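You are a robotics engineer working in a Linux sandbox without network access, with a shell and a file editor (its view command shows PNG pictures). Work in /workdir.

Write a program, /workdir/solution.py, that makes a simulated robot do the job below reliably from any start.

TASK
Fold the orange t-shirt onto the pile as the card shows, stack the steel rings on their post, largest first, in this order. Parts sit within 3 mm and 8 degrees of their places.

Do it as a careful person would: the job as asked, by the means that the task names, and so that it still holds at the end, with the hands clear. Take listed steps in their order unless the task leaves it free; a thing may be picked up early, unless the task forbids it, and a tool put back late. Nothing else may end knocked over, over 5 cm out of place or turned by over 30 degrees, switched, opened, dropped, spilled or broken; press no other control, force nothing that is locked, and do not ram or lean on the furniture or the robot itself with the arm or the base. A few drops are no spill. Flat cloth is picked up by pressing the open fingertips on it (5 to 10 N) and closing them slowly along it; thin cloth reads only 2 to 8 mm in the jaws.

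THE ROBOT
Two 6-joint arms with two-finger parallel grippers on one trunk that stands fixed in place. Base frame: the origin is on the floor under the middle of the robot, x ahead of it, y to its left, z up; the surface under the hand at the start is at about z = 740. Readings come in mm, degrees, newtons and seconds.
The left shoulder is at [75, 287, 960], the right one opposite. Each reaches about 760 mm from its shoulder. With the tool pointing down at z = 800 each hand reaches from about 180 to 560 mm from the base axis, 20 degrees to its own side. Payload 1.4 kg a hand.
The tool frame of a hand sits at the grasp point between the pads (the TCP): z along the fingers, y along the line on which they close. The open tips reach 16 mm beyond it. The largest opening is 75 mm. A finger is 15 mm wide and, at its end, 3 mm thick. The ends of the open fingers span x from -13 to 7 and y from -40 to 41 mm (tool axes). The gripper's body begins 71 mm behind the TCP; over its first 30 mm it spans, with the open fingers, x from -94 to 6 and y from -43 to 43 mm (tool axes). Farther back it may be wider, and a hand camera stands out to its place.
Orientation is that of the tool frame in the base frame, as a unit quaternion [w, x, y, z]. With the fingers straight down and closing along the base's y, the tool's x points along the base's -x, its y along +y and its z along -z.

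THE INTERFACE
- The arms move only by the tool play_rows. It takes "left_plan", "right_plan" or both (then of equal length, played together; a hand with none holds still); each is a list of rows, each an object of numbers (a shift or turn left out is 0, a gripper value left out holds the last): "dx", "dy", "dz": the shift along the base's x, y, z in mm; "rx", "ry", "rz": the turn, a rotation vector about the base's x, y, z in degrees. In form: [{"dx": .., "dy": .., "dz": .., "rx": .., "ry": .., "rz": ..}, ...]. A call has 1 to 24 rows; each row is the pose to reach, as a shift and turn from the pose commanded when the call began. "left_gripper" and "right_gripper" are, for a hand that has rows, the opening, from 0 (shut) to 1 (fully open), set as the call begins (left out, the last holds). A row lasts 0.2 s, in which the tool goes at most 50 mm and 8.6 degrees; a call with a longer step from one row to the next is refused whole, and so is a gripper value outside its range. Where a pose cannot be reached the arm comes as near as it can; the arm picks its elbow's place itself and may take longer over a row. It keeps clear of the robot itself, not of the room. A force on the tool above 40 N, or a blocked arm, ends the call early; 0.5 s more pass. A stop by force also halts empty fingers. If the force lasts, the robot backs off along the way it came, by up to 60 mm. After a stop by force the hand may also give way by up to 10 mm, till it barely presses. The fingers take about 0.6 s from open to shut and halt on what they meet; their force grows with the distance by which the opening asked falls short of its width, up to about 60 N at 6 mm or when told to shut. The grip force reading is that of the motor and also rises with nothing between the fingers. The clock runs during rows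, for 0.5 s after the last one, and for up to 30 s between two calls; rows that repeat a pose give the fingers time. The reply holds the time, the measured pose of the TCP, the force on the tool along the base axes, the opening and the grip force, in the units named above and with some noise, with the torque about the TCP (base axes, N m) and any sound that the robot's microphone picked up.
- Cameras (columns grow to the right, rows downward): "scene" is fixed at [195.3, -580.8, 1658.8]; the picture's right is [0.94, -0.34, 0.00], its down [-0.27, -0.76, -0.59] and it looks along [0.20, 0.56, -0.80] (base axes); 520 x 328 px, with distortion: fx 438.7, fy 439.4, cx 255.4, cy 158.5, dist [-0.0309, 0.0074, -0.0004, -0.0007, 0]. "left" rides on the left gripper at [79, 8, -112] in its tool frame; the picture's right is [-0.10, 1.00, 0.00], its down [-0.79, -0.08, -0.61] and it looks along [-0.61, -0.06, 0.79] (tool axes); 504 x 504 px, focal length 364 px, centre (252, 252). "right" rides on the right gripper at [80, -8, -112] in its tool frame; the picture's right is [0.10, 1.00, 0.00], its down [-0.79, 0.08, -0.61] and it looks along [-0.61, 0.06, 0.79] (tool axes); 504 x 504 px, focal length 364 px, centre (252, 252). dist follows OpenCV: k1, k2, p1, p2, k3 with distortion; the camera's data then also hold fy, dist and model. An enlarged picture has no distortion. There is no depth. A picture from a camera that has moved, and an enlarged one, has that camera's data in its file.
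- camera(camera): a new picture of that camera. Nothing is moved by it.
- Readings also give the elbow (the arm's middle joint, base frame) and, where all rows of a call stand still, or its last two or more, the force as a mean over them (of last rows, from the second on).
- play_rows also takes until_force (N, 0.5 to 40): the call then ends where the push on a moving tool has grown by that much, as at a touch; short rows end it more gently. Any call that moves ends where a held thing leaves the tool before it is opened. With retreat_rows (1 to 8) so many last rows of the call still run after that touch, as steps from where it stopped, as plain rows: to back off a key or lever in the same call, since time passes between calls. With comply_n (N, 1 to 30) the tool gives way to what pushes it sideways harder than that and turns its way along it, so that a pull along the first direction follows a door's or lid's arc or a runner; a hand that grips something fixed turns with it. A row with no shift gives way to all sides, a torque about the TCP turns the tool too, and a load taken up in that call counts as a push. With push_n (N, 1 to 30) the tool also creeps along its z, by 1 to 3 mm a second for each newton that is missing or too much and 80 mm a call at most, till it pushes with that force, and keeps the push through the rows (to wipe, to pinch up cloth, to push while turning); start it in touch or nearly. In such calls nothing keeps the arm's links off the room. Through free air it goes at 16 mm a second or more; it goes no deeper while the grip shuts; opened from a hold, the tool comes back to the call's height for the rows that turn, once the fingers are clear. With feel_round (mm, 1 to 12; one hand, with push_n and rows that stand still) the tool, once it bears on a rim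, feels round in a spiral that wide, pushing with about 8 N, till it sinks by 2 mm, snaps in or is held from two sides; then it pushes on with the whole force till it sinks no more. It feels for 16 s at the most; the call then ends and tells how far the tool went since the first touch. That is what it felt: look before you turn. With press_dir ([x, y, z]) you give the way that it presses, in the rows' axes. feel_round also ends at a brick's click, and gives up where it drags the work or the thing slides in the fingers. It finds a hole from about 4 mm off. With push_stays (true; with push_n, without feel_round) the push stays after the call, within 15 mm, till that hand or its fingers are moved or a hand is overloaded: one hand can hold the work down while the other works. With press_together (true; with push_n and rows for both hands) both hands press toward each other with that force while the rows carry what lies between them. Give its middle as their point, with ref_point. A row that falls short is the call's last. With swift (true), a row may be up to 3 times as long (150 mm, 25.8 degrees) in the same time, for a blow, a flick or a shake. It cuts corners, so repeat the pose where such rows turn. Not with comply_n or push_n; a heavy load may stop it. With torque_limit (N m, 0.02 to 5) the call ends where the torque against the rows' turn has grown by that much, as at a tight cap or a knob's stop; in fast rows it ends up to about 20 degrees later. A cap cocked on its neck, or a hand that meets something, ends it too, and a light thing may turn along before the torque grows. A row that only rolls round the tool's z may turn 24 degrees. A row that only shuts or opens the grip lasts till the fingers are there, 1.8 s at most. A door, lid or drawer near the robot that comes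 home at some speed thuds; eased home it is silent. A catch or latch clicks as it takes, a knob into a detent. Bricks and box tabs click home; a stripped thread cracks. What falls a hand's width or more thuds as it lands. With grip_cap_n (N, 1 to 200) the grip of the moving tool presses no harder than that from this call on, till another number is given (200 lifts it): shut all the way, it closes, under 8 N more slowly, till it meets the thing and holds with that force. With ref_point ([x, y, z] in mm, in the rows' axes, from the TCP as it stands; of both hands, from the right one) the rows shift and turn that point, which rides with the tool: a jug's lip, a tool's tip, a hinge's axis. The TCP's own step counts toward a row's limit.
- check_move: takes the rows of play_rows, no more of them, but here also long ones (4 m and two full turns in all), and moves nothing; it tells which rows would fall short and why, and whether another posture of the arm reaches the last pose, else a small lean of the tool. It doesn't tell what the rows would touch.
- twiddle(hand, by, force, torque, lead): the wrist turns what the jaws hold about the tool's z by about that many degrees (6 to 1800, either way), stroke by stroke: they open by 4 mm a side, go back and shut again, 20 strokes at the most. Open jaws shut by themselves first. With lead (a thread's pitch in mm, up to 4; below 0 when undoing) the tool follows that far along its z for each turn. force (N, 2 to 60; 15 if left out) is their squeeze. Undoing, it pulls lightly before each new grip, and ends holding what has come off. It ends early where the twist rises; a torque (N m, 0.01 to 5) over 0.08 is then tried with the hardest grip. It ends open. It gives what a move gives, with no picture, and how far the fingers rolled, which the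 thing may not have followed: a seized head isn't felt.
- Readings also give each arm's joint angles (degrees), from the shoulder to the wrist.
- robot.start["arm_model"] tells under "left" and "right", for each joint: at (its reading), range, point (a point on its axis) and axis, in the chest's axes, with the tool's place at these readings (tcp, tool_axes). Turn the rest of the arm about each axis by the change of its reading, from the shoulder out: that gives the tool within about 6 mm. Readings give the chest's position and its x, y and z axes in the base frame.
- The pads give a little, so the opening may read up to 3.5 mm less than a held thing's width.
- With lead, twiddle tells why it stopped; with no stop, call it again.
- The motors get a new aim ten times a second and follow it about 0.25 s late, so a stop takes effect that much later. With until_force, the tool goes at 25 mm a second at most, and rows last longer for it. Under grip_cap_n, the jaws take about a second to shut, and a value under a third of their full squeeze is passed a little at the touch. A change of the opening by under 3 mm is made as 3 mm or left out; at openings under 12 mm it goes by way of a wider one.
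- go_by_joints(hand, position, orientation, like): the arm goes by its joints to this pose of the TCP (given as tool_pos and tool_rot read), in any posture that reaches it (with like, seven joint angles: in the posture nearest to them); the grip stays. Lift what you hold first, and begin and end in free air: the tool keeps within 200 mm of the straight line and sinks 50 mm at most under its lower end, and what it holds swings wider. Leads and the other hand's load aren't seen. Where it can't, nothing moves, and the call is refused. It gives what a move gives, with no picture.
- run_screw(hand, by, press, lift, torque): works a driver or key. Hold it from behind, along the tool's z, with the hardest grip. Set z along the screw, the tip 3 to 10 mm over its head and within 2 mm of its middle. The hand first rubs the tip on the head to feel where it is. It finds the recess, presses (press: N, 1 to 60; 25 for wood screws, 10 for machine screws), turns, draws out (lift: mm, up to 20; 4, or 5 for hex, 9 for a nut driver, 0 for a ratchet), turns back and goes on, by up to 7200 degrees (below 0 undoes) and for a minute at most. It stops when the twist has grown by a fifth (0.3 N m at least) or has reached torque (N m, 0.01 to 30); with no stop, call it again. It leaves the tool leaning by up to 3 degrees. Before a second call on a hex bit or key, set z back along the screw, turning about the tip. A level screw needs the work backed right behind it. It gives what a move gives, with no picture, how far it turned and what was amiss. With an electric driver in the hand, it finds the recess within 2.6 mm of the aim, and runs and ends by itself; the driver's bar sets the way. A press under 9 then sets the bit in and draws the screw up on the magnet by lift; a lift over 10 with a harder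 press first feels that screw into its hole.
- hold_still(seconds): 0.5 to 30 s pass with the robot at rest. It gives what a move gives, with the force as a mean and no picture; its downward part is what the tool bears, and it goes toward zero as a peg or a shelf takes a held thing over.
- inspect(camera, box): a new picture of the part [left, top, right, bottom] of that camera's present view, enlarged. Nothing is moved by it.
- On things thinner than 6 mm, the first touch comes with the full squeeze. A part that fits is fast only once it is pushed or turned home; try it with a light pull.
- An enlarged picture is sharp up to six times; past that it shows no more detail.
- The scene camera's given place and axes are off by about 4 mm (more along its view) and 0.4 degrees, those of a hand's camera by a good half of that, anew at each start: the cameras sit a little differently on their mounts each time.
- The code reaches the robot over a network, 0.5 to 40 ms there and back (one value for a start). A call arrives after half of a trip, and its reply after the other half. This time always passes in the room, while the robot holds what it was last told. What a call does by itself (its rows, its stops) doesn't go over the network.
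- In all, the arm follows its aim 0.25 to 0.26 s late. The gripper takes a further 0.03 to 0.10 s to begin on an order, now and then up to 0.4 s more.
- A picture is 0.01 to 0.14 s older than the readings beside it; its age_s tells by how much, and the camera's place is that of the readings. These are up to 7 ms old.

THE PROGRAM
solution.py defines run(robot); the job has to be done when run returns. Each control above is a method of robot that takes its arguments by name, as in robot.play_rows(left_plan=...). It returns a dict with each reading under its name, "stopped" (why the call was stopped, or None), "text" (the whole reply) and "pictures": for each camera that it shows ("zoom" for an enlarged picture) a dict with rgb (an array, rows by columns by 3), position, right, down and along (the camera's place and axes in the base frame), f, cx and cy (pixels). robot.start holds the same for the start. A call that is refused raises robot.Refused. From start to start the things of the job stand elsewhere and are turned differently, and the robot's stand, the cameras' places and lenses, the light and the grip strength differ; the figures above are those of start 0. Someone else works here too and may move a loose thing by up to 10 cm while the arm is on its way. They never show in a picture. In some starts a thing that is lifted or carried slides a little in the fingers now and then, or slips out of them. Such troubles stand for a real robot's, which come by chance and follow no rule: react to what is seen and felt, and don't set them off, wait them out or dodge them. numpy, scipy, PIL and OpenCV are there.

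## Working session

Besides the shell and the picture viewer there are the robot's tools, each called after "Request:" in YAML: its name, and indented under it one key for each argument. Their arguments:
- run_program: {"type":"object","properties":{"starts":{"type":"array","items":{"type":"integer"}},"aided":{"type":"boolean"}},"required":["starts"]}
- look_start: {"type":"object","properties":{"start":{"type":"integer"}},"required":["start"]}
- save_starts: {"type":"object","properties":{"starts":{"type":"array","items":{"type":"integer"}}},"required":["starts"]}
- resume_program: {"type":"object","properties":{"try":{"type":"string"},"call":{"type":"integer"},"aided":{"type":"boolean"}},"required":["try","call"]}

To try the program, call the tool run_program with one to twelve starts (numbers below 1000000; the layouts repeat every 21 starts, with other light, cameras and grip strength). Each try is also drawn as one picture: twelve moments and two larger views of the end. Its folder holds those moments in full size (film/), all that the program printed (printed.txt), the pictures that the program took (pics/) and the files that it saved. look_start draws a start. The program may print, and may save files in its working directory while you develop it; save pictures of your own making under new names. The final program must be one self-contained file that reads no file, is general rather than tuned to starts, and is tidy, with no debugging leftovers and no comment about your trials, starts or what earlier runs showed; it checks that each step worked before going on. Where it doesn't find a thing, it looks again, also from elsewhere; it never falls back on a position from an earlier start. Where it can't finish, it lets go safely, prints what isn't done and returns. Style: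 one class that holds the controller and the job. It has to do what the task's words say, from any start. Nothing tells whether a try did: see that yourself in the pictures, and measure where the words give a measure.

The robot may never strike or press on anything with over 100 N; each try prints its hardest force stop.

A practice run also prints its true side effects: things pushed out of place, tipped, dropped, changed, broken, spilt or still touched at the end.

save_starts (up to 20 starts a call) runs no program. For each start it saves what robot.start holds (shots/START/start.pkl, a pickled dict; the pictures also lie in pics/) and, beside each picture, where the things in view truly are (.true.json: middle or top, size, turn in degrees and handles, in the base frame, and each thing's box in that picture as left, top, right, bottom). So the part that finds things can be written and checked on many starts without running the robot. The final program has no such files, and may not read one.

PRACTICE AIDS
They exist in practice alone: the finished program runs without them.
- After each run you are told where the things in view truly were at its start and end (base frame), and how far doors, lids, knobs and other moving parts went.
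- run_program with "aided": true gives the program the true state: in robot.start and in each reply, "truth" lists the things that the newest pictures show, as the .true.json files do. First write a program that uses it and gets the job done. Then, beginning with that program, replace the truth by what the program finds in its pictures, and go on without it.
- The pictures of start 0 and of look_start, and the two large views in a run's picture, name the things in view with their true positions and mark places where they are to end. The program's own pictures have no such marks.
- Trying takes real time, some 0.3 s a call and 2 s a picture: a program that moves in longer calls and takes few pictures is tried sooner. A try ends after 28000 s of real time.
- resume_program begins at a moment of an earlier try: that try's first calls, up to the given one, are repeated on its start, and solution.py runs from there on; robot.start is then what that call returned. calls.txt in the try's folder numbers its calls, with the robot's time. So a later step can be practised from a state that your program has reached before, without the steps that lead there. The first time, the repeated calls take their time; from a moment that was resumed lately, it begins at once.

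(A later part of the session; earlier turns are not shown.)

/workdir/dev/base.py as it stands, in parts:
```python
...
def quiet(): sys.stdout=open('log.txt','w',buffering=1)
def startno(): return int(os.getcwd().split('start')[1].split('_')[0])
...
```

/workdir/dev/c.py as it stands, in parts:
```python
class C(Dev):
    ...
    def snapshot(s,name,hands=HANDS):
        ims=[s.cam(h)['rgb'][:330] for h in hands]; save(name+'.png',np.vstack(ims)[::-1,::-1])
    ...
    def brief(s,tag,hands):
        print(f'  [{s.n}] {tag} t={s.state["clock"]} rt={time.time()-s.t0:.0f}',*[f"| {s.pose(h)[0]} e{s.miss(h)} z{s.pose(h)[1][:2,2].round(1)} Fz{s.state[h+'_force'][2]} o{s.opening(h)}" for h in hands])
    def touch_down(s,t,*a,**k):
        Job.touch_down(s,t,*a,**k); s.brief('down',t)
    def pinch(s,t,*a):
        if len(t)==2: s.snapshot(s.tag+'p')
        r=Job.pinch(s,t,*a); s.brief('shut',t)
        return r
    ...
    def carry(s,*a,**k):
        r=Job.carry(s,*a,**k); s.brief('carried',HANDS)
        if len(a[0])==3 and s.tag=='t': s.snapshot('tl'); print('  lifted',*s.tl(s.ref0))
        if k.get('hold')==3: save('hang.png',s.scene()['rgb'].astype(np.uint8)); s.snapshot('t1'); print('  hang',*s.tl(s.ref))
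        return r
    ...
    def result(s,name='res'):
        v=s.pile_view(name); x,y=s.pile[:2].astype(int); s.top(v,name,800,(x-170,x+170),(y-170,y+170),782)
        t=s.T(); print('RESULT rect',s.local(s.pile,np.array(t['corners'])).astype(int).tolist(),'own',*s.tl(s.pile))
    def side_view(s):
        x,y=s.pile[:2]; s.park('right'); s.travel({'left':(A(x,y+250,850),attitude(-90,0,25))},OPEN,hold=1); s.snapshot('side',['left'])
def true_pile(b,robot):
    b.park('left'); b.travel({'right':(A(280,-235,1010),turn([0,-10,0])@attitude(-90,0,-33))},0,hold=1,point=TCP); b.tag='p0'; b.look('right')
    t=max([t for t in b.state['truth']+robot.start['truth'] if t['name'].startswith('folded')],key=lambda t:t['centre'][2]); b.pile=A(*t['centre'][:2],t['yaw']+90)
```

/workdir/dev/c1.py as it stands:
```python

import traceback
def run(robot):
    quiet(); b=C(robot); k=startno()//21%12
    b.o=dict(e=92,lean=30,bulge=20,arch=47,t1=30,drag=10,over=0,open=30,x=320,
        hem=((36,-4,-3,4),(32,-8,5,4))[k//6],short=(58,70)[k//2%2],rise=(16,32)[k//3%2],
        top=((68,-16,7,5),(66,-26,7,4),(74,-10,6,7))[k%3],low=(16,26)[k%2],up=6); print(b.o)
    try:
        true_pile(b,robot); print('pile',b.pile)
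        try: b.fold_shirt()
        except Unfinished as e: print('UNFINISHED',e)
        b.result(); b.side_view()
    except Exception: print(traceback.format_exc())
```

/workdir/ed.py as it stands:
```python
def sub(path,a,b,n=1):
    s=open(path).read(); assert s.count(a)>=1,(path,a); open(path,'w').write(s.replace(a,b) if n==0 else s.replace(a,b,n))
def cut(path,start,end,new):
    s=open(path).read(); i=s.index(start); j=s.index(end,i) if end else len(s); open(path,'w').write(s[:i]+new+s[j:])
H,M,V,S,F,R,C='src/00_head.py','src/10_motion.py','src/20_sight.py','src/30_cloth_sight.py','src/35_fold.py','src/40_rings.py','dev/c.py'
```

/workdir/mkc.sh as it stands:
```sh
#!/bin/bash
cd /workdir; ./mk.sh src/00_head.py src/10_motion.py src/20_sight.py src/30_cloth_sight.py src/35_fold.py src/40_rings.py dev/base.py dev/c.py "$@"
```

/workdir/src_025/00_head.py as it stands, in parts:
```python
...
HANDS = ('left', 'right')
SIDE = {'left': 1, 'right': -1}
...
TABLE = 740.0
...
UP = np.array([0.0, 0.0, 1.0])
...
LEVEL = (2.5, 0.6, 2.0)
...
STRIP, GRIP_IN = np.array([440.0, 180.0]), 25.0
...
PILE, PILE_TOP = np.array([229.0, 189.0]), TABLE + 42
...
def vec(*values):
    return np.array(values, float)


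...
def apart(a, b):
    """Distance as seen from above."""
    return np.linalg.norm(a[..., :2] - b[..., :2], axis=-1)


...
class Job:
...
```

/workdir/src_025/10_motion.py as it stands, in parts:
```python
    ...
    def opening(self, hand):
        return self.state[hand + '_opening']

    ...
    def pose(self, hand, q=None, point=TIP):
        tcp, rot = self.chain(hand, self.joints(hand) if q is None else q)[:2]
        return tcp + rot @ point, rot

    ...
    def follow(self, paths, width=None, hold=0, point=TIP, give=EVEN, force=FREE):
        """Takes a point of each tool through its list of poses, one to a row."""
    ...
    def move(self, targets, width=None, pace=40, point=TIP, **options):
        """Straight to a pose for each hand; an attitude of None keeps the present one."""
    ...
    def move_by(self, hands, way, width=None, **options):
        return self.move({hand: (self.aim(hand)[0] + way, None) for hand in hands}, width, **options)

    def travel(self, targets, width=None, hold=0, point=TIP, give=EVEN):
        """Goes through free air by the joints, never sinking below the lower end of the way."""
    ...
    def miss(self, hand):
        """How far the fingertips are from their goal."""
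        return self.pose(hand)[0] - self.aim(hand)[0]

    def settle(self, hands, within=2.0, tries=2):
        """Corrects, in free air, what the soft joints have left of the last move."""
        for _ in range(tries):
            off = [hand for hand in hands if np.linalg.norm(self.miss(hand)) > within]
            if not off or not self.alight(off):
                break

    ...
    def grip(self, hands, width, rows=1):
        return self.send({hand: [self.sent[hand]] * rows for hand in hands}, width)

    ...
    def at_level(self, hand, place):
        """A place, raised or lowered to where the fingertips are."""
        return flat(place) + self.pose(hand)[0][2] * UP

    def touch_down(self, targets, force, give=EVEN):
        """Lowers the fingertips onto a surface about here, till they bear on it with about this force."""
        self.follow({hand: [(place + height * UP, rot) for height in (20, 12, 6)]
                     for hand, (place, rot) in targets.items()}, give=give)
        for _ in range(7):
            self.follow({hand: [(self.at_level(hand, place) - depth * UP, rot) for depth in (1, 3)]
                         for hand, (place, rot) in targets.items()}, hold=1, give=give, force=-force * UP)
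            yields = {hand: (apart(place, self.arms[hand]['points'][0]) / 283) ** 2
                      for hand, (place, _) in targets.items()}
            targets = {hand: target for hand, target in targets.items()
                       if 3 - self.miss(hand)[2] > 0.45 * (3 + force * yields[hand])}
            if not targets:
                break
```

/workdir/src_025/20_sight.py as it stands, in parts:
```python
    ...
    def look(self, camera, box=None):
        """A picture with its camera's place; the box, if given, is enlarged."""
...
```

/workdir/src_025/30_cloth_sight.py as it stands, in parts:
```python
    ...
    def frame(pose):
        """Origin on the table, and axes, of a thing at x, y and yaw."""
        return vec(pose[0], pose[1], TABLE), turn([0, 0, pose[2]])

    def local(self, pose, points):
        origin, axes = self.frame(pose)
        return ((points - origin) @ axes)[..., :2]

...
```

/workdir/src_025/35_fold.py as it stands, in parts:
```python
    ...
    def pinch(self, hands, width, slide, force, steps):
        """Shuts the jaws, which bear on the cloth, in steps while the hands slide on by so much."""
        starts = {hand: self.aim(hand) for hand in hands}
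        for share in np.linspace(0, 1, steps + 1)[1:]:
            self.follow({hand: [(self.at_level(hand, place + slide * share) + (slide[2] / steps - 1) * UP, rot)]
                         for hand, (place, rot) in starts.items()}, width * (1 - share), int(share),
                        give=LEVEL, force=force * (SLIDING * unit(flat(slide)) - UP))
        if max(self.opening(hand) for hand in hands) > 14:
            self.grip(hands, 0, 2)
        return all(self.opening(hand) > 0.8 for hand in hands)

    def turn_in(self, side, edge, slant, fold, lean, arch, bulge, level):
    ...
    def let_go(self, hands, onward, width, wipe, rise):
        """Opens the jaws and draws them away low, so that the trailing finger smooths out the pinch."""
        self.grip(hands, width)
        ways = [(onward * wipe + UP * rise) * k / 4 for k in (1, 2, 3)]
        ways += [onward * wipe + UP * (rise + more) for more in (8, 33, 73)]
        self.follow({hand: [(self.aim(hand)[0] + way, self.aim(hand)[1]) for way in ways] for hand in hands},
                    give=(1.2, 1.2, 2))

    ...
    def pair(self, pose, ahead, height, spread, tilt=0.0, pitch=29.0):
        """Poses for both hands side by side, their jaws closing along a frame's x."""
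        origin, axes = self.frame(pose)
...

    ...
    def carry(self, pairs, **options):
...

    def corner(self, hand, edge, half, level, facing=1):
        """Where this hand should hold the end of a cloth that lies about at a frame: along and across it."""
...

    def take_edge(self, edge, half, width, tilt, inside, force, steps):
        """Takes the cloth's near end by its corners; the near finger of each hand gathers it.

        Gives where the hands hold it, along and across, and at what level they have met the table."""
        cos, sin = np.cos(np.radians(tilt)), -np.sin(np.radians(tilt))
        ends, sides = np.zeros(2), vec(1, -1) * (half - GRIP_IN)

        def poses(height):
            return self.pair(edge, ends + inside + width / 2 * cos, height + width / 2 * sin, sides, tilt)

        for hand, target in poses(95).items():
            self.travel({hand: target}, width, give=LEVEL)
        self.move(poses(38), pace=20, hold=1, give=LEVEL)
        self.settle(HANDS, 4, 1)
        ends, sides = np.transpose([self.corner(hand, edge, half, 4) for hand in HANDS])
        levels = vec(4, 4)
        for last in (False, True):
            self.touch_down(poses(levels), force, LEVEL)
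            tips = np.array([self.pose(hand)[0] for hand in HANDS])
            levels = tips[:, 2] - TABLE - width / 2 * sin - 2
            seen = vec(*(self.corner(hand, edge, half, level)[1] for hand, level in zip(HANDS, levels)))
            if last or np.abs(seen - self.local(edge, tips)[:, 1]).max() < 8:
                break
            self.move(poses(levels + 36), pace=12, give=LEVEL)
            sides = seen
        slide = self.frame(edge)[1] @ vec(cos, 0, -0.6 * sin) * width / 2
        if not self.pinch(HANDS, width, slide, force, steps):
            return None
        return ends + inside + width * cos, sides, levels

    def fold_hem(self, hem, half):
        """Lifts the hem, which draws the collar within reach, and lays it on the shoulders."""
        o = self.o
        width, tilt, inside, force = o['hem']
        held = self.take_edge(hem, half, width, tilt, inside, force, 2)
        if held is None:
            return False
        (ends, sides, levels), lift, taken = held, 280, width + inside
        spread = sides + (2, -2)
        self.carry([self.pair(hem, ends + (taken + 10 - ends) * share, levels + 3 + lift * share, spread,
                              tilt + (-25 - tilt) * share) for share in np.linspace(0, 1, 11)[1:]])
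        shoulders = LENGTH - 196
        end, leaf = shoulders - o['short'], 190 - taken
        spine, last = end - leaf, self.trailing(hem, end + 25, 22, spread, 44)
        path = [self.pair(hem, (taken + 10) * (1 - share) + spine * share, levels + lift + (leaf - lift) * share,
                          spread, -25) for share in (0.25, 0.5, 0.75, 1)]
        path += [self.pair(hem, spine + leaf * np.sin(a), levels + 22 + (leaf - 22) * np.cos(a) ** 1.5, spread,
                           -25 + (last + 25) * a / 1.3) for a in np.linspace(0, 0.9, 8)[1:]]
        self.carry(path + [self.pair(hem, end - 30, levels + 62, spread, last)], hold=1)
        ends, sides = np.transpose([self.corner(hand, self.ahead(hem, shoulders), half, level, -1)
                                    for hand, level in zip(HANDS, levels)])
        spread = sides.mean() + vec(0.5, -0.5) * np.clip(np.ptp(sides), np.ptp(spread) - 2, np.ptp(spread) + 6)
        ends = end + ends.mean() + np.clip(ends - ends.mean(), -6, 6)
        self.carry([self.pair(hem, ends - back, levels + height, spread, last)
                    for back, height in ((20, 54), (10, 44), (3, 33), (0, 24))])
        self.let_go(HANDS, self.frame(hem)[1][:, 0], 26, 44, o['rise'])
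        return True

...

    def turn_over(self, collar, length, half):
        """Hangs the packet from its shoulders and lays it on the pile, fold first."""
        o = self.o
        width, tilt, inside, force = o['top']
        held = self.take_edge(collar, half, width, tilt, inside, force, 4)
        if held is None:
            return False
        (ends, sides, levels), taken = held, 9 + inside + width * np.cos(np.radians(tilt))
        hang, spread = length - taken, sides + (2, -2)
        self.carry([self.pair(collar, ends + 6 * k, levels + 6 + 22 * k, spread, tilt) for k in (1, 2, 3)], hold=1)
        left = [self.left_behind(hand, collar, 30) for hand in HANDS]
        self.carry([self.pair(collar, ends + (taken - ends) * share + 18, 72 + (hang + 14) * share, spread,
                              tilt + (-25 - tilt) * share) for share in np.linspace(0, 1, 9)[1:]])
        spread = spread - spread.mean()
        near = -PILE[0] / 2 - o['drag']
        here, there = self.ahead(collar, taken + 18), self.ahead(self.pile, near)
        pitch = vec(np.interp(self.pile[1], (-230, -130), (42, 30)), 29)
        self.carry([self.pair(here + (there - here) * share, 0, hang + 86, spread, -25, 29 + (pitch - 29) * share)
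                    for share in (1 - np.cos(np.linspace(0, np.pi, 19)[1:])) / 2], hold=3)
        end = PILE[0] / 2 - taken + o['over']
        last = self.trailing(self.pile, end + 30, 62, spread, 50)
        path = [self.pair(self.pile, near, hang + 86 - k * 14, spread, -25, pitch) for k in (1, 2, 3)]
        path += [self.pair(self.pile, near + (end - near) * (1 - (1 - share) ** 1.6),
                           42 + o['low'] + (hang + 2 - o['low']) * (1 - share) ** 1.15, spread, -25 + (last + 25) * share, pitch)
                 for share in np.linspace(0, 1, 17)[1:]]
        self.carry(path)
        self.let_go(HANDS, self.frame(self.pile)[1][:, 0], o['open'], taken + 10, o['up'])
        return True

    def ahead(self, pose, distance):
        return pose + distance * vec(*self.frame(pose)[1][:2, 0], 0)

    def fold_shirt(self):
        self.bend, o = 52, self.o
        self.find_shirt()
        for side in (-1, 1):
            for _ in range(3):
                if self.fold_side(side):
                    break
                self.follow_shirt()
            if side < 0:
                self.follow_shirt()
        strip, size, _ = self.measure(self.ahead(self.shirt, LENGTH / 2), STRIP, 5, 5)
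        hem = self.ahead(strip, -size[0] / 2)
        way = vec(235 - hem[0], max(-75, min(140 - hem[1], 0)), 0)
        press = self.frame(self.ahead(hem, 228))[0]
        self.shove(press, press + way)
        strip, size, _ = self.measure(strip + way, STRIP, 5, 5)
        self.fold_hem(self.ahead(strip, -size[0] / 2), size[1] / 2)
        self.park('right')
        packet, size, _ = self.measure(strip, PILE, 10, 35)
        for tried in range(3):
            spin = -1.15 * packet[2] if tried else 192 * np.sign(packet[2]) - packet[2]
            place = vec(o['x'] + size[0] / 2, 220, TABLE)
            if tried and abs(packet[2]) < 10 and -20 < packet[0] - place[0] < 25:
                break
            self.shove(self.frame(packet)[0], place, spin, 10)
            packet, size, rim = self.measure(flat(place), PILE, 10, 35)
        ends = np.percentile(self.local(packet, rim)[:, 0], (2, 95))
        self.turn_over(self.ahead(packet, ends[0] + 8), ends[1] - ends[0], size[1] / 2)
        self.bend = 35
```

```bash
cd /workdir && python3 - <<'E'
from ed import *
cut(M,"        for _ in range(7):\n            self.follow({hand: [(self.at_level",None,'''        for _ in range(7):
            done = self.follow({hand: [(self.at_level(hand, place) - depth * UP, rot) for depth in (1, 3)]
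                                for hand, (place, rot) in targets.items()}, hold=1, give=give, force=-force * UP)
            if not done:
                break
            yields = {hand: (apart(place, self.arms[hand]['points'][0]) / 283) ** 2
                      for hand, (place, _) in targets.items()}
            targets = {hand: target for hand, target in targets.items() if self.state[hand + '_force'][2] < force + 7
                       and 3 - self.miss(hand)[2] > 0.45 * (3 + force * yields[hand])}
            if not targets:
                break
        return done
''')
sub(F,"""        return all(self.opening(hand) > 0.8 for hand in hands)
""","""        return [hand for hand in hands if self.opening(hand) > 1.4]
""")
cut(F,"    def take_edge(","    def fold_hem(",'''    def take_edge(self, edge, half, facing, width, tilt, inside, force, slide):
        """Takes an end of the cloth by its corners; the outer finger of each hand gathers it.

        Gives where the hands hold it, along and across, and at what level they have met the table."""
        cos, sin = np.cos(np.radians(tilt)), np.sin(np.radians(tilt))
        spots, hands = {hand: vec(0, SIDE[hand] * (half - GRIP_IN), 4) for hand in HANDS}, HANDS

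        def poses(height):
            ends, sides, levels = np.transpose(list(spots.values()))
            both = self.pair(edge, ends + facing * (inside + width / 2 * cos), levels + height + width / 2 * sin,
                             sides, -facing * tilt)
            return {hand: both[hand] for hand in hands}

        for hand, target in poses(91).items():
            self.travel({hand: target}, width, give=LEVEL)
        for _ in range(3):
            self.move(poses(34), width, pace=20, hold=1, give=LEVEL)
            self.settle(hands, 4, 1)
            for hand in hands:
                spots[hand][:2] = self.corner(hand, edge, half, spots[hand][2], facing)
            for last in (False, True):
                done, astray = self.touch_down(poses(0), force, LEVEL), 0
                for hand in hands if done else ():
                    tip = self.pose(hand)[0]
                    spots[hand][2] = np.clip(tip[2] - TABLE - width / 2 * sin - 2, -6, 16)
                    if not last:
                        spots[hand][1] = self.corner(hand, edge, half, spots[hand][2], facing)[1]
                        astray = max(astray, abs(spots[hand][1] - self.local(edge, tip)[1]))
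                if last or done and astray < 8:
                    break
                self.move(poses(36), pace=12, give=LEVEL)
            way = self.frame(edge)[1] @ vec(facing * cos, 0, -0.6 * sin) * width / 2 * slide
            holding = self.pinch(hands, width, way, force, int(width / 16))
            hands = [hand for hand in hands if hand not in holding]
            if not hands:
                return np.transpose([self.local(edge, self.pose(hand)[0]).tolist() + [spots[hand][2]] for hand in HANDS])
            self.grip(hands, width + 6)
            self.move_by(hands, 30 * UP, pace=15, give=LEVEL)
            width += 6
        self.let_go(HANDS, FREE, width, 0, 20)
        return None

''')
sub(F,"held = self.take_edge(hem, half, width, tilt, inside, force, 2)","held = self.take_edge(hem, half, 1, width, tilt, inside, force, o['slide'])")
sub(F,"""levels + 3 + lift * share, spread,
                              tilt + (-25 - tilt) * share)""","""levels + 3 + lift * share, spread,
                              -tilt + (tilt - 25) * share)""")
cut(F,"    def turn_over(","    def ahead(",'''    def turn_over(self, fold, length, half):
        """Hangs the packet from its fold and lays it on the pile, collar first."""
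        o = self.o
        width, tilt, inside, force = o['top']
        held = self.take_edge(fold, half, -1, width, tilt, inside, force, 0.4)
        if held is None:
            return False
        (ends, sides, levels), taken = held, inside + width
        hang, spread, back = length - taken, sides + (2, -2), -taken - 70
        self.carry([self.pair(fold, ends - 4 * k, levels + 6 + 22 * k, spread, tilt) for k in (1, 2, 3)], hold=1)
        self.carry([self.pair(fold, ends - 12 + (back + 12 - ends) * share, 76 + (hang + 10) * share, spread,
                              tilt + (-30 - tilt) * share ** 1.5) for share in np.linspace(0, 1, 10)[1:]])
        spread = spread - spread.mean()
        far = PILE[0] / 2 + o['drag']
        here, there = self.ahead(fold, back), self.ahead(self.pile, far)
        pitch = vec(np.interp(self.pile[1], (-230, -130), (42, 30)), 29)
        self.carry([self.pair(here + (there - here) * share, 0, hang + 86, spread, -30, 29 + (pitch - 29) * share)
                    for share in (1 - np.cos(np.linspace(0, np.pi, 19)[1:])) / 2], hold=3)
        end, start = max(taken - length / 2, 198 - self.pile[0]), hang + 42 - o['dip']
        path = [self.pair(self.pile, far, height, spread, -30, pitch) for height in np.linspace(hang + 86, start, 5)[1:]]
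        for rest in np.linspace(1, 0, 19)[1:]:
            ahead = end + (far - end) * rest ** 1.6
            tilt = np.interp(self.pile[0] + ahead, (200, 232, 285, 340), (20, 2, -18, -30))
            path.append(self.pair(self.pile, ahead, 42 + o['low'] + (start - 42 - o['low']) * rest ** 1.15, spread, tilt, pitch))
        self.carry(path)
        self.let_go(HANDS, -self.frame(self.pile)[1][:, 0], o['open'], 4, 20)
        return True

''')
sub(F,"place = vec(o['x'] + size[0] / 2, 220, TABLE)","place = vec(o['x'], 215, TABLE)")
sub(F,"-20 < packet[0] - place[0] < 25","abs(packet[0] - place[0]) < 35")
sub(F,"""        ends = np.percentile(self.local(packet, rim)[:, 0], (2, 95))
        self.turn_over(self.ahead(packet, ends[0] + 8), ends[1] - ends[0], size[1] / 2)""","""        ends = np.percentile(self.local(packet, rim)[:, 0], (2, 95))
        self.turn_over(self.ahead(packet, ends[1]), ends[1] - ends[0], size[1] / 2)""")
sub(C,"Job.touch_down(s,t,*a,**k); s.brief('down',t)","r=Job.touch_down(s,t,*a,**k); s.brief('down',t); return r")
sub(C,"if len(t)==2: s.snapshot(s.tag+'p')","if s.tag in('h','t'): s.snapshot(s.tag+'p')")
sub(C,"b.look('right')\n","b.look('right'); b.tag=''\n")
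sub(C,"        if k.get('hold')==3:","        if len(a[0])==9 and s.tag=='t': s.snapshot('tm')\n        if k.get('hold')==3:")
open('dev/c1.py','w').write('''
import traceback
def run(robot):
    quiet(); b=C(robot); k=startno()//21%12
    b.o=dict(e=99,lean=30,bulge=20,arch=47,t1=30,x=325,
        hem=(38,3,-2,4),slide=(1,0.4)[k//6],short=62,rise=20,
        top=((40,5,-4,4),(54,5,-4,4),(46,0,4,5))[k%3],drag=(12,30)[k//3%2],dip=(15,5)[k//3%2],low=(20,32)[k%2],open=(50,75)[k//2%2]); print(b.o)
    try:
        true_pile(b,robot); print('pile',b.pile)
        try: b.fold_shirt()
        except Unfinished as e: print('UNFINISHED',e)
        b.result(); b.side_view()
    except Exception: print(traceback.format_exc())
''')
E
./mkc.sh dev/c1.py && python3 fake.py 1281 /workdir/fk.py; cut -c1-260 /tmp/f_start1281/log.txt | tail -32; python3 -c "
L=[0,1,2,4,5,7,8,11,12,14,18,19]
print([1260+21*k+l for k,l in enumerate(L)],[(1260+21*k+l)//21%12 for k,l in enumerate(L)])"
```

```text
CHECK hem 46
  corner [-1.  68.3]  corner [ -1.  -76.3]  [57] down t=103.4 rt=5 | [195.2 365.7 743.5] e[-5.6  1.7  2.8] z[ 0.  -0.2] Fz0.5 o38.0 | [199.9 202.4 743.5] e[ -3.4 -17.2   2.5] z[0.  0.4] Fz0.2 o38.0
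  corner [-2.  66.3]  corner [ -2.  -76.3]  [62] down t=110.8 rt=5 | [198.5 357.3 743.7] e[-2.3 -4.7  3.1] z[ 0.  -0.3] Fz0.5 o38.0 | [197.7 202.5 743.7] e[ -5.7 -17.1   2.9] z[0.  0.4] Fz0.2 o38.0
  [66] shut t=114.0 rt=5 | [231.2 361.2 743.7] e[11.4 -1.1  0.2] z[ 0.1 -0.3] Fz0.5 o3 | [229.4 206.5 743.4] e[  7.1 -13.4   0.6] z[0.  0.4] Fz0.2 o3
  held [[46.0, 42.0], [65.0, -90.0], [1.0, 1.0]] [[-4, -168, 2], [-1, 164, 2], [345, 248, 3], [342, -256, 3], [431, -5, 2]] top 8.0
  [69] carried t=119.4 rt=6 | [ 230.1  360.6 1029.4] e[-0.8 -2.5  5.7] z[ 0.4 -0.2] Fz0.5 o3 | [ 233.5  204.4 1018.4] e[-0.2 -0.1 -5.4] z[0.4 0.5] Fz0.2 o3
  [70] carried t=126.4 rt=6 | [344.3 365.7 800.7] e[-2.5  0.4 -2. ] z[-0.3 -0.5] Fz0.5 o3 | [352.8 210.5 797. ] e[ 3.2  3.8 -5.7] z[-0.1  0.6] Fz0.2 o3
  corner [55.  70.3]  corner [ 55.  -74.3]  [73] carried t=129.4 rt=6 | [437.4 372.9 757. ] e[ 5.8 -3.4 -7.7] z[-0.3 -0.5] Fz0.5 o3 | [430.9 214.5 747.7] e[ -3.5  -5.1 -17. ] z[-0.1  0.8] Fz0.2 o3
  [73] laid t=129.4 rt=6 | [437.4 372.9 757. ] e[ 5.8 -3.4 -7.7] z[-0.3 -0.5] Fz0.5 o3 | [430.9 214.5 747.7] e[ -3.5  -5.1 -17. ] z[-0.1  0.8] Fz0.2 o3
  laid [[-4, -168, 2], [-1, 164, 2], [345, 248, 3], [342, -256, 3], [431, -5, 2]] top 8.0
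  freed [[-4, -168, 2], [-1, 164, 2], [345, 248, 3], [342, -256, 3], [431, -5, 2]] top 8.0
o4 [[185, 127, 2], [182, 460, 2], [527, 550, 3], [533, 45, 3], [618, 298, 2]] top 8.0
  box [356.6 230.8   1.1] [222.  182.9] ends [-111.8  112.2] L [92, 92, 92, 92, 92] R [0, 0, 0, 92, 92]
  [88] down t=158.4 rt=7 | [340.1 227.8 744.9] e[-16.5  -3.    3.8] z[-0.1 -0. ] Fz0.5 o75.0
  shoved (array([356.6, 230.8, 740. ]), array([325., 215., 740.]), np.float64(190.93475499873125), 10)
o5 [[185, 127, 2], [182, 460, 2], [527, 550, 3], [533, 45, 3], [618, 298, 2]] top 8.0
  box [356.  229.4   1. ] [222.  182.6] ends [-111.9  112.2] L [92, 92, 92, 0, 0] R [92, 92, 92, 92, 92]
CHECK turn 93
  turn (array([467.5, 231.3,   1. ]), np.float64(223.32597198364283), np.float64(91.32166566277957))
  corner [-2.  68.3]  corner [ -3.  -81.3]  [102] down t=188.3 rt=8 | [439.8 297.8 745.8] e[-1.6 -1.4  3.1] z[-0.1 -0.5] Fz0.5 o54.0 | [435.4 135.7 746.4] e[ -7.6 -13.9   4.4] z[-0.1  0.6] Fz0.2 o54.0
  corner [-2.  68.3]  corner [ -6.  -96.3]  [109] shut t=192.9 rt=8 | [418.2 301.3 744. ] e[-12.5   2.3  -0.5] z[-0.1 -0.5] Fz0.5 o3 | [400.1 132.4 744.6] e[-32.1 -16.9  -0.4] z[-0.2  0.6] Fz0.2 o3
  held [[-48.0, -69.0], [71.0, -98.0], [1.0, 2.0]] [[-284, -99, 2], [-281, 233, 2], [65, 317, 3], [62, -187, 3], [151, 64, 2]] top 8.0
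  [112] carried t=195.9 rt=9 | [412.4 304.1 825.8] e[ 6.2  1.  12.4] z[-0.  -0.5] Fz0.5 o3 | [390.4 134.4 835.9] e[ 2.3  4.2 21.9] z[-0.1  0.5] Fz0.2 o3
  lifted [[-284, -99, 2], [-281, 233, 2], [65, 317, 3], [62, -187, 3], [151, 64, 2]] top 8.0
  [115] carried t=200.5 rt=9 | [348.1 301.5 999.8] e[ 1.9 -0.5  0.4] z[ 0.5 -0.5] Fz0.5 o3 | [ 349.4  129.9 1008.2] e[0.1 0.4 8.9] z[0.4 0.5] Fz0.2 o3
  [118] carried t=209.9 rt=9 | [409.3 -83.  994.5] e[-0.6 -0.7 -4.9] z[ 0.4 -0.5] Fz0.5 o3 | [ 419.8 -254.1  999.8] e[0.9 0.4 0.5] z[0.4 0.5] Fz0.2 o3
  hang [[-87, 306, 2], [-72, 639, 2], [276, 711, 3], [256, 206, 3], [354, 455, 2]] top 8.0
  [122] carried t=219.7 rt=10 | [219.4 -88.9 805. ] e[-2.5  3.2 -9. ] z[-0.1 -0.6] Fz0.5 o3 | [ 235.1 -266.4  811.6] e[ 4.2 -2.1 -2.4] z[-0.1  0.5] Fz0.2 o3
  [122] laid t=219.7 rt=10 | [219.4 -88.9 805. ] e[-2.5  3.2 -9. ] z[-0.1 -0.6] Fz0.5 o3 | [ 235.1 -266.4  811.6] e[ 4.2 -2.1 -2.4] z[-0.1  0.5] Fz0.2 o3
  laid [[-87, 306, 2], [-72, 639, 2], [276, 711, 3], [256, 206, 3], [354, 455, 2]] top 8.0
  freed [[-87, 306, 2], [-72, 639, 2], [276, 711, 3], [256, 206, 3], [354, 455, 2]] top 8.0
RESULT rect [[-72, 639], [-87, 306], [256, 206], [276, 711]] own [[-87, 306, 2], [-72, 639, 2], [276, 711, 3], [256, 206, 3], [354, 455, 2]] top 8.0
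[1260, 1282, 1304, 1327, 1349, 1372, 1394, 1418, 1440, 1463, 1488, 1510] [0, 1, 2, 3, 4, 5, 6, 7, 8, 9, 10, 11]
```

Request:
run_program:
  starts: [1260,1282,1304,1327,1349,1372,1394,1418,1440,1463,1488,1510]
  aided: true

```text
start 1260: the program ran to its end; ended at 222 s after 152 calls; force stops 0; side effects: none; picture: runs/027_start1260/film.png
truly, at the start (base frame, mm): orange t-shirt middle [415.0, 296.0, 742.0], its own corners (two of the hem, then the upper outer ends) [[185.0, 127.0, 742.0], [182.0, 460.0, 742.0], [527.0, 550.0, 743.0], [533.0, 45.0, 743.0]], the middle of its top edge [618.0, 298.0, 742.0], 100% lying open; large ballast ring middle [538.0, -168.0, 746.0], turned -92.0 degrees; medium ballast ring middle [569.0, -40.0, 746.0], turned -77.0 degrees; small ballast ring middle [487.0, -257.0, 746.0], turned 135.0 degrees; tiny ballast ring middle [605.0, -239.0, 746.0], turned 64.0 degrees; brown carton left bottom flap middle [250.0, -560.0, 748.0], turned to 0.0 degrees (shut 90.0, open 0.0); probe box middle [230.0, -360.0, 755.0], turned -87.0 degrees; brown carton left wall middle [335.0, -560.0, 748.0], turned to 2.0 degrees (shut 90.0, open 0.0); gauge block box middle [320.0, -360.0, 754.0], turned -94.0 degrees; brown carton front bottom flap middle [246.0, -595.0, 742.0], turned to 0.0 degrees (shut 90.0, open 0.0); brown carton middle [335.0, -595.0, 742.0], turned -90.0 degrees; load cell box middle [410.0, -360.0, 760.0], turned -85.0 degrees; brown carton left top flap middle [420.0, -560.0, 748.0], turned to 0.0 degrees (shut 90.0, open 0.0); brown carton front top flap middle [424.0, -595.0, 742.0], turned to 0.0 degrees (shut 90.0, open 0.0); brown carton back bottom flap middle [246.0, -745.0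, 751.0], turned to 0.0 degrees (shut 90.0, open 0.0); brown carton back wall middle [335.0, -745.0, 751.0], turned to 178.0 degrees (shut 90.0, open 0.0)
truly, at the end (base frame, mm): orange t-shirt middle [277.0, -164.0, 796.0], its own corners (two of the hem, then the upper outer ends) [[373.0, -90.0, 786.0], [365.0, -228.0, 796.0], [336.0, -146.0, 797.0], [328.0, -175.0, 794.0]], the middle of its top edge [372.0, -157.0, 783.0], 26% lying open; large ballast ring middle [538.0, -168.0, 746.0], turned -92.0 degrees; medium ballast ring middle [569.0, -40.0, 746.0], turned -77.0 degrees; small ballast ring middle [487.0, -257.0, 746.0], turned 135.0 degrees; tiny ballast ring middle [605.0, -239.0, 746.0], turned 64.0 degrees; probe box middle [230.0, -360.0, 755.0], turned -87.0 degrees; gauge block box middle [320.0, -360.0, 754.0], turned -94.0 degrees; folded orange t-shirt middle [288.0, -175.0, 771.0], turned -87.0 degrees; load cell box middle [410.0, -360.0, 760.0], turned -85.0 degrees; folded orange t-shirt middle [299.0, -169.0, 750.0], turned -90.0 degrees; brown carton left bottom flap middle [250.0, -560.0, 748.0], turned to 0.0 degrees (shut 90.0, open 0.0); brown carton left wall middle [335.0, -560.0, 748.0], turned to 2.0 degrees (shut 90.0, open 0.0); address label middle [560.0, -380.0, 815.0], turned -90.0 degrees; brown carton front bottom flap middle [246.0, -595.0, 742.0], turned to 0.0 degrees (shut 90.0, open 0.0); brown carton left top flap middle [420.0, -560.0, 748.0], turned to 0.0 degrees (shut 90.0, open 0.0); brown carton middle [335.0, -595.0, 742.0], turned -90.0 degrees
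truly, parts that move: brown carton left bottom flap turns from 90 (shut) to 0 (open) degrees: 0 at the start, 0 to 0 on the way, 0 at the end; brown carton left wall turns from 90 (shut) to 0 (open) degrees: 2 at the start, 2 to 2 on the way, 2 at the end; brown carton front bottom flap turns from 90 (shut) to 0 (open) degrees: 0 at the start, 0 to 0 on the way, 0 at the end; brown carton left top flap turns from 90 (shut) to 0 (open) degrees: 0 at the start, 0 to 0 on the way, 0 at the end; brown carton front top flap turns from 90 (shut) to 0 (open) degrees: 0 at the start, 0 to 0 on the way, 0 at the end; brown carton back bottom flap turns from 90 (shut) to 0 (open) degrees: 0 at the start, 0 to 0 on the way, 0 at the end; brown carton back wall turns from 90 (shut) to 0 (open) degrees: 178 at the start, 178 to 178 on the way, 178 at the end; brown carton back top flap turns from 90 (shut) to 0 (open) degrees: 0 at the start, 0 to 0 on the way, 0 at the end

start 1282: the program ran to its end; ended at 237 s after 143 calls; force stops 0; side effects: none; picture: runs/027_start1282/film.png
truly, at the start (base frame, mm): orange t-shirt middle [411.0, 298.0, 742.0], its own corners (two of the hem, then the upper outer ends) [[196.0, 110.0, 742.0], [165.0, 442.0, 742.0], [502.0, 559.0, 743.0], [549.0, 57.0, 743.0]], the middle of its top edge [613.0, 316.0, 742.0], 100% lying open; large ballast ring middle [480.0, -180.0, 746.0], turned -90.0 degrees; medium ballast ring middle [606.0, -109.0, 746.0], turned -51.0 degrees; small ballast ring middle [597.0, -243.0, 746.0], turned 15.0 degrees; tiny ballast ring middle [479.0, 4.0, 746.0], turned 140.0 degrees; probe box middle [230.0, -360.0, 755.0], turned -87.0 degrees; brown carton left bottom flap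 middle [250.0, -560.0, 748.0], turned to 0.0 degrees (shut 90.0, open 0.0); gauge block box middle [320.0, -360.0, 754.0], turned -94.0 degrees; brown carton left wall middle [335.0, -560.0, 748.0], turned to 2.0 degrees (shut 90.0, open 0.0); brown carton front bottom flap middle [246.0, -595.0, 742.0], turned to 0.0 degrees (shut 90.0, open 0.0); load cell box middle [410.0, -360.0, 760.0], turned -85.0 degrees; brown carton middle [335.0, -595.0, 742.0], turned -90.0 degrees; brown carton left top flap middle [420.0, -560.0, 748.0], turned to 0.0 degrees (shut 90.0, open 0.0); folded orange t-shirt middle [292.0, -92.0, 771.0], turned -91.0 degrees; brown carton front top flap middle [424.0, -595.0, 742.0], turned to 0.0 degrees (shut 90.0, open 0.0); folded orange t-shirt middle [302.0, -90.0, 750.0], turned -94.0 degrees
truly, at the end (base frame, mm): orange t-shirt middle [274.0, -89.0, 799.0], its own corners (two of the hem, then the upper outer ends) [[374.0, -31.0, 798.0], [343.0, -165.0, 791.0], [341.0, -118.0, 800.0], [327.0, -111.0, 810.0]], the middle of its top edge [368.0, -93.0, 785.0], 25% lying open; large ballast ring middle [480.0, -180.0, 746.0], turned -90.0 degrees; medium ballast ring middle [606.0, -109.0, 746.0], turned -51.0 degrees; small ballast ring middle [597.0, -243.0, 746.0], turned 15.0 degrees; tiny ballast ring middle [479.0, 4.0, 746.0], turned 140.0 degrees; probe box middle [230.0, -360.0, 755.0], turned -87.0 degrees; gauge block box middle [320.0, -360.0, 754.0], turned -94.0 degrees; load cell box middle [410.0, -360.0, 760.0], turned -85.0 degrees; folded orange t-shirt middle [292.0, -92.0, 771.0], turned -91.0 degrees; folded orange t-shirt middle [302.0, -90.0, 750.0], turned -94.0 degrees; brown carton left bottom flap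 middle [250.0, -560.0, 748.0], turned to 0.0 degrees (shut 90.0, open 0.0); brown carton left wall middle [335.0, -560.0, 748.0], turned to 2.0 degrees (shut 90.0, open 0.0); address label middle [560.0, -380.0, 815.0], turned -90.0 degrees; brown carton front bottom flap middle [246.0, -595.0, 742.0], turned to 0.0 degrees (shut 90.0, open 0.0); brown carton left top flap middle [420.0, -560.0, 748.0], turned to 0.0 degrees (shut 90.0, open 0.0); brown carton middle [335.0, -595.0, 742.0], turned -90.0 degrees
truly, parts that move: brown carton left bottom flap turns from 90 (shut) to 0 (open) degrees: 0 at the start, 0 to 0 on the way, 0 at the end; brown carton left wall turns from 90 (shut) to 0 (open) degrees: 2 at the start, 2 to 2 on the way, 2 at the end; brown carton front bottom flap turns from 90 (shut) to 0 (open) degrees: 0 at the start, 0 to 0 on the way, 0 at the end; brown carton left top flap turns from 90 (shut) to 0 (open) degrees: 0 at the start, 0 to 0 on the way, 0 at the end; brown carton front top flap turns from 90 (shut) to 0 (open) degrees: 0 at the start, 0 to 0 on the way, 0 at the end; brown carton back bottom flap turns from 90 (shut) to 0 (open) degrees: 0 at the start, 0 to 0 on the way, 0 at the end; brown carton back wall turns from 90 (shut) to 0 (open) degrees: 178 at the start, 178 to 178 on the way, 178 at the end; brown carton back top flap turns from 90 (shut) to 0 (open) degrees: 0 at the start, 0 to 0 on the way, 0 at the end

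start 1304: the program ran to its end; ended at 228 s after 142 calls; force stops 0; side effects: none; picture: runs/027_start1304/film.png
truly, at the start (base frame, mm): orange t-shirt middle [416.0, 297.0, 742.0], its own corners (two of the hem, then the upper outer ends) [[206.0, 103.0, 742.0], [166.0, 434.0, 742.0], [499.0, 561.0, 743.0], [561.0, 60.0, 743.0]], the middle of its top edge [617.0, 322.0, 742.0], 100% lying open; large ballast ring middle [490.0, -164.0, 746.0], turned -93.0 degrees; medium ballast ring middle [565.0, -47.0, 746.0], turned 99.0 degrees; small ballast ring middle [403.0, 33.0, 746.0], turned -107.0 degrees; tiny ballast ring middle [533.0, -235.0, 746.0], turned 107.0 degrees; probe box middle [230.0, -360.0, 755.0], turned -87.0 degrees; brown carton left bottom flap middle [250.0, -560.0, 748.0], turned to 0.0 degrees (shut 90.0, open 0.0); gauge block box middle [320.0, -360.0, 754.0], turned -94.0 degrees; brown carton left wall middle [335.0, -560.0, 748.0], turned to 2.0 degrees (shut 90.0, open 0.0); brown carton front bottom flap middle [246.0, -595.0, 742.0], turned to 0.0 degrees (shut 90.0, open 0.0); brown carton middle [335.0, -595.0, 742.0], turned -90.0 degrees; load cell box middle [410.0, -360.0, 760.0], turned -85.0 degrees; brown carton left top flap middle [420.0, -560.0, 748.0], turned to 0.0 degrees (shut 90.0, open 0.0); brown carton front top flap middle [424.0, -595.0, 742.0], turned to 0.0 degrees (shut 90.0, open 0.0); address label middle [560.0, -380.0, 815.0], turned -90.0 degrees; folded orange t-shirt middle [288.0, -162.0, 771.0], turned -86.0 degrees
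truly, at the end (base frame, mm): orange t-shirt middle [269.0, -152.0, 797.0], its own corners (two of the hem, then the upper outer ends) [[359.0, -88.0, 791.0], [340.0, -222.0, 783.0], [320.0, -162.0, 787.0], [334.0, -131.0, 792.0]], the middle of its top edge [384.0, -137.0, 783.0], 28% lying open; large ballast ring middle [490.0, -164.0, 746.0], turned -93.0 degrees; medium ballast ring middle [565.0, -47.0, 746.0], turned 99.0 degrees; small ballast ring middle [403.0, 33.0, 746.0], turned -107.0 degrees; tiny ballast ring middle [533.0, -235.0, 746.0], turned 107.0 degrees; probe box middle [230.0, -360.0, 755.0], turned -87.0 degrees; gauge block box middle [320.0, -360.0, 754.0], turned -94.0 degrees; load cell box middle [410.0, -360.0, 760.0], turned -85.0 degrees; folded orange t-shirt middle [288.0, -162.0, 771.0], turned -86.0 degrees; folded orange t-shirt middle [300.0, -155.0, 750.0], turned -88.0 degrees; brown carton left bottom flap middle [250.0, -560.0, 748.0], turned to 0.0 degrees (shut 90.0, open 0.0); brown carton left wall middle [335.0, -560.0, 748.0], turned to 2.0 degrees (shut 90.0, open 0.0); address label middle [560.0, -380.0, 815.0], turned -90.0 degrees; brown carton front bottom flap middle [246.0, -595.0, 742.0], turned to 0.0 degrees (shut 90.0, open 0.0); brown carton left top flap middle [420.0, -560.0, 748.0], turned to 0.0 degrees (shut 90.0, open 0.0); brown carton middle [335.0, -595.0, 742.0], turned -90.0 degrees
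truly, parts that move: brown carton left bottom flap turns from 90 (shut) to 0 (open) degrees: 0 at the start, 0 to 0 on the way, 0 at the end; brown carton left wall turns from 90 (shut) to 0 (open) degrees: 2 at the start, 2 to 2 on the way, 2 at the end; brown carton front bottom flap turns from 90 (shut) to 0 (open) degrees: 0 at the start, 0 to 0 on the way, 0 at the end; brown carton left top flap turns from 90 (shut) to 0 (open) degrees: 0 at the start, 0 to 0 on the way, 0 at the end; brown carton front top flap turns from 90 (shut) to 0 (open) degrees: 0 at the start, 0 to 0 on the way, 0 at the end; brown carton back bottom flap turns from 90 (shut) to 0 (open) degrees: 0 at the start, 0 to 0 on the way, 0 at the end; brown carton back wall turns from 90 (shut) to 0 (open) degrees: 178 at the start, 178 to 178 on the way, 178 at the end; brown carton back top flap turns from 90 (shut) to 0 (open) degrees: 0 at the start, 0 to 0 on the way, 0 at the end

start 1327: the program ran to its end; ended at 196 s after 131 calls; force stops 0; side effects: none; picture: runs/027_start1327/film.png
truly, at the start (base frame, mm): orange t-shirt middle [446.0, 179.0, 742.0], its own corners (two of the hem, then the upper outer ends) [[228.0, -4.0, 742.0], [203.0, 328.0, 742.0], [542.0, 440.0, 743.0], [580.0, -64.0, 743.0]], the middle of its top edge [648.0, 195.0, 742.0], 100% lying open; large ballast ring middle [530.0, -280.0, 746.0], turned -90.0 degrees; medium ballast ring middle [640.0, -117.0, 746.0], turned 70.0 degrees; small ballast ring middle [604.0, -238.0, 746.0], turned 67.0 degrees; tiny ballast ring middle [541.0, -379.0, 746.0], turned 68.0 degrees; probe box middle [280.0, -460.0, 755.0], turned -87.0 degrees; gauge block box middle [370.0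, -460.0, 754.0], turned -94.0 degrees; brown carton left bottom flap middle [300.0, -660.0, 748.0], turned to 0.0 degrees (shut 90.0, open 0.0); brown carton front bottom flap middle [296.0, -695.0, 742.0], turned to 0.0 degrees (shut 90.0, open 0.0); brown carton left wall middle [385.0, -660.0, 748.0], turned to 2.0 degrees (shut 90.0, open 0.0); load cell box middle [460.0, -460.0, 760.0], turned -85.0 degrees; brown carton middle [385.0, -695.0, 742.0], turned -90.0 degrees; folded orange t-shirt middle [341.0, -236.0, 771.0], turned -87.0 degrees; folded orange t-shirt middle [352.0, -230.0, 750.0], turned -90.0 degrees; brown carton left top flap middle [470.0, -660.0, 748.0], turned to 0.0 degrees (shut 90.0, open 0.0); brown carton front top flap middle [474.0, -695.0, 742.0], turned to 0.0 degrees (shut 90.0, open 0.0)
truly, at the end (base frame, mm): orange t-shirt middle [338.0, -226.0, 797.0], its own corners (two of the hem, then the upper outer ends) [[441.0, -163.0, 789.0], [411.0, -278.0, 786.0], [383.0, -203.0, 790.0], [384.0, -235.0, 800.0]], the middle of its top edge [449.0, -212.0, 783.0], 27% lying open; large ballast ring middle [530.0, -280.0, 746.0], turned -90.0 degrees; medium ballast ring middle [640.0, -117.0, 746.0], turned 70.0 degrees; small ballast ring middle [604.0, -238.0, 746.0], turned 67.0 degrees; tiny ballast ring middle [541.0, -379.0, 746.0], turned 68.0 degrees; folded orange t-shirt middle [341.0, -236.0, 771.0], turned -87.0 degrees; probe box middle [280.0, -460.0, 755.0], turned -87.0 degrees; folded orange t-shirt middle [352.0, -230.0, 750.0], turned -90.0 degrees; gauge block box middle [370.0, -460.0, 754.0], turned -94.0 degrees; load cell box middle [460.0, -460.0, 760.0], turned -85.0 degrees; brown carton left bottom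 flap middle [300.0, -660.0, 748.0], turned to 0.0 degrees (shut 90.0, open 0.0); address label middle [610.0, -480.0, 815.0], turned -90.0 degrees; brown carton left wall middle [385.0, -660.0, 748.0], turned to 2.0 degrees (shut 90.0, open 0.0); label feeder middle [636.0, -480.0, 777.0], turned -90.0 degrees; brown carton middle [385.0, -695.0, 742.0], turned -90.0 degrees; brown carton left top flap middle [470.0, -660.0, 748.0], turned to 0.0 degrees (shut 90.0, open 0.0)
truly, parts that move: brown carton left bottom flap turns from 90 (shut) to 0 (open) degrees: 0 at the start, 0 to 0 on the way, 0 at the end; brown carton front bottom flap turns from 90 (shut) to 0 (open) degrees: 0 at the start, 0 to 0 on the way, 0 at the end; brown carton left wall turns from 90 (shut) to 0 (open) degrees: 2 at the start, 2 to 2 on the way, 2 at the end; brown carton left top flap turns from 90 (shut) to 0 (open) degrees: 0 at the start, 0 to 0 on the way, 0 at the end; brown carton front top flap turns from 90 (shut) to 0 (open) degrees: 0 at the start, 0 to 0 on the way, 0 at the end

start 1349: the program ran to its end; ended at 206 s after 132 calls; force stops 0; side effects: none; picture: runs/027_start1349/film.png
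truly, at the start (base frame, mm): orange t-shirt middle [458.0, 316.0, 742.0], its own corners (two of the hem, then the upper outer ends) [[232.0, 142.0, 742.0], [221.0, 475.0, 742.0], [565.0, 572.0, 743.0], [581.0, 68.0, 743.0]], the middle of its top edge [661.0, 323.0, 742.0], 100% lying open; large ballast ring middle [480.0, -180.0, 746.0], turned -90.0 degrees; medium ballast ring middle [602.0, -74.0, 746.0], turned 22.0 degrees; small ballast ring middle [553.0, -213.0, 746.0], turned 129.0 degrees; tiny ballast ring middle [671.0, -269.0, 746.0], turned 53.0 degrees; folded orange t-shirt middle [285.0, -98.0, 771.0], turned -88.0 degrees; folded orange t-shirt middle [295.0, -94.0, 750.0], turned -91.0 degrees; gauge block box middle [320.0, -360.0, 754.0], turned -94.0 degrees; load cell box middle [410.0, -360.0, 760.0], turned -85.0 degrees; probe box middle [230.0, -360.0, 755.0], turned -87.0 degrees; address label middle [560.0, -380.0, 815.0], turned -90.0 degrees; label feeder middle [586.0, -380.0, 777.0], turned -90.0 degrees; brown carton left wall middle [335.0, -560.0, 748.0], turned to 2.0 degrees (shut 90.0, open 0.0); brown carton left bottom flap middle [250.0, -560.0, 748.0], turned to 0.0 degrees (shut 90.0, open 0.0); brown carton left top flap middle [420.0, -560.0, 748.0], turned to 0.0 degrees (shut 90.0, open 0.0)
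truly, at the end (base frame, mm): orange t-shirt middle [268.0, -89.0, 795.0], its own corners (two of the hem, then the upper outer ends) [[358.0, 10.0, 771.0], [373.0, -152.0, 786.0], [302.0, -54.0, 787.0], [317.0, -122.0, 793.0]], the middle of its top edge [374.0, -78.0, 783.0], 26% lying open; large ballast ring middle [480.0, -180.0, 746.0], turned -90.0 degrees; medium ballast ring middle [602.0, -74.0, 746.0], turned 22.0 degrees; small ballast ring middle [553.0, -213.0, 746.0], turned 129.0 degrees; tiny ballast ring middle [671.0, -269.0, 746.0], turned 53.0 degrees; probe box middle [230.0, -360.0, 755.0], turned -87.0 degrees; gauge block box middle [320.0, -360.0, 754.0], turned -94.0 degrees; load cell box middle [410.0, -360.0, 760.0], turned -85.0 degrees; folded orange t-shirt middle [285.0, -99.0, 771.0], turned -88.0 degrees; folded orange t-shirt middle [295.0, -94.0, 750.0], turned -91.0 degrees; brown carton left bottom flap middle [250.0, -560.0, 748.0], turned to 0.0 degrees (shut 90.0, open 0.0); brown carton left wall middle [335.0, -560.0, 748.0], turned to 2.0 degrees (shut 90.0, open 0.0); address label middle [560.0, -380.0, 815.0], turned -90.0 degrees; brown carton front bottom flap middle [246.0, -595.0, 742.0], turned to 0.0 degrees (shut 90.0, open 0.0); brown carton left top flap middle [420.0, -560.0, 748.0], turned to 0.0 degrees (shut 90.0, open 0.0); brown carton middle [335.0, -595.0, 742.0], turned -90.0 degrees
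truly, parts that move: brown carton left wall turns from 90 (shut) to 0 (open) degrees: 2 at the start, 2 to 2 on the way, 2 at the end; brown carton left bottom flap turns from 90 (shut) to 0 (open) degrees: 0 at the start, 0 to 0 on the way, 0 at the end; brown carton left top flap turns from 90 (shut) to 0 (open) degrees: 0 at the start, 0 to 0 on the way, 0 at the end; brown carton front bottom flap turns from 90 (shut) to 0 (open) degrees: 0 at the start, 0 to 0 on the way, 0 at the end; brown carton front top flap turns from 90 (shut) to 0 (open) degrees: 0 at the start, 0 to 0 on the way, 0 at the end

start 1372: the program ran to its end; ended at 218 s after 140 calls; force stops 0; side effects: none; picture: runs/027_start1372/film.png
truly, at the start (base frame, mm): orange t-shirt middle [421.0, 270.0, 742.0], its own corners (two of the hem, then the upper outer ends) [[202.0, 88.0, 742.0], [178.0, 420.0, 742.0], [518.0, 530.0, 743.0], [553.0, 27.0, 743.0]], the middle of its top edge [623.0, 285.0, 742.0], 100% lying open; large ballast ring middle [614.0, -129.0, 746.0], turned -100.0 degrees; medium ballast ring middle [569.0, -46.0, 746.0], turned 90.0 degrees; small ballast ring middle [477.0, 10.0, 746.0], turned 97.0 degrees; tiny ballast ring middle [400.0, -273.0, 746.0], turned -11.0 degrees; folded orange t-shirt middle [287.0, -106.0, 771.0], turned -88.0 degrees; folded orange t-shirt middle [298.0, -101.0, 750.0], turned -90.0 degrees; gauge block box middle [320.0, -360.0, 754.0], turned -94.0 degrees; probe box middle [230.0, -360.0, 755.0], turned -87.0 degrees; load cell box middle [410.0, -360.0, 760.0], turned -85.0 degrees; address label middle [560.0, -380.0, 815.0], turned -90.0 degrees; label feeder middle [586.0, -380.0, 777.0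], turned -90.0 degrees
truly, at the end (base frame, mm): orange t-shirt middle [264.0, -102.0, 798.0], its own corners (two of the hem, then the upper outer ends) [[358.0, -66.0, 783.0], [336.0, -174.0, 787.0], [308.0, -60.0, 793.0], [332.0, -87.0, 797.0]], the middle of its top edge [371.0, -74.0, 784.0], 25% lying open; large ballast ring middle [614.0, -129.0, 746.0], turned -100.0 degrees; medium ballast ring middle [569.0, -46.0, 746.0], turned 90.0 degrees; small ballast ring middle [477.0, 10.0, 746.0], turned 97.0 degrees; tiny ballast ring middle [400.0, -273.0, 746.0], turned -11.0 degrees; probe box middle [230.0, -360.0, 755.0], turned -87.0 degrees; gauge block box middle [320.0, -360.0, 754.0], turned -94.0 degrees; load cell box middle [410.0, -360.0, 760.0], turned -85.0 degrees; folded orange t-shirt middle [287.0, -106.0, 771.0], turned -88.0 degrees; folded orange t-shirt middle [298.0, -101.0, 750.0], turned -90.0 degrees; brown carton left bottom flap middle [250.0, -560.0, 748.0], turned to 0.0 degrees (shut 90.0, open 0.0); brown carton left wall middle [335.0, -560.0, 748.0], turned to 2.0 degrees (shut 90.0, open 0.0); address label middle [560.0, -380.0, 815.0], turned -90.0 degrees; brown carton front bottom flap middle [246.0, -595.0, 742.0], turned to 0.0 degrees (shut 90.0, open 0.0); brown carton left top flap middle [420.0, -560.0, 748.0], turned to 0.0 degrees (shut 90.0, open 0.0); brown carton middle [335.0, -595.0, 742.0], turned -90.0 degrees
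truly, parts that move: brown carton left bottom flap turns from 90 (shut) to 0 (open) degrees: 0 at the start, 0 to 0 on the way, 0 at the end; brown carton left wall turns from 90 (shut) to 0 (open) degrees: 2 at the start, 2 to 2 on the way, 2 at the end; brown carton left top flap turns from 90 (shut) to 0 (open) degrees: 0 at the start, 0 to 0 on the way, 0 at the end; brown carton front bottom flap turns from 90 (shut) to 0 (open) degrees: 0 at the start, 0 to 0 on the way, 0 at the end; brown carton back bottom flap turns from 90 (shut) to 0 (open) degrees: 0 at the start, 0 to 0 on the way, 0 at the end; brown carton front top flap turns from 90 (shut) to 0 (open) degrees: 0 at the start, 0 to 0 on the way, 0 at the end; brown carton back wall turns from 90 (shut) to 0 (open) degrees: 178 at the start, 178 to 178 on the way, 178 at the end; brown carton back top flap turns from 90 (shut) to 0 (open) degrees: 0 at the start, 0 to 0 on the way, 0 at the end

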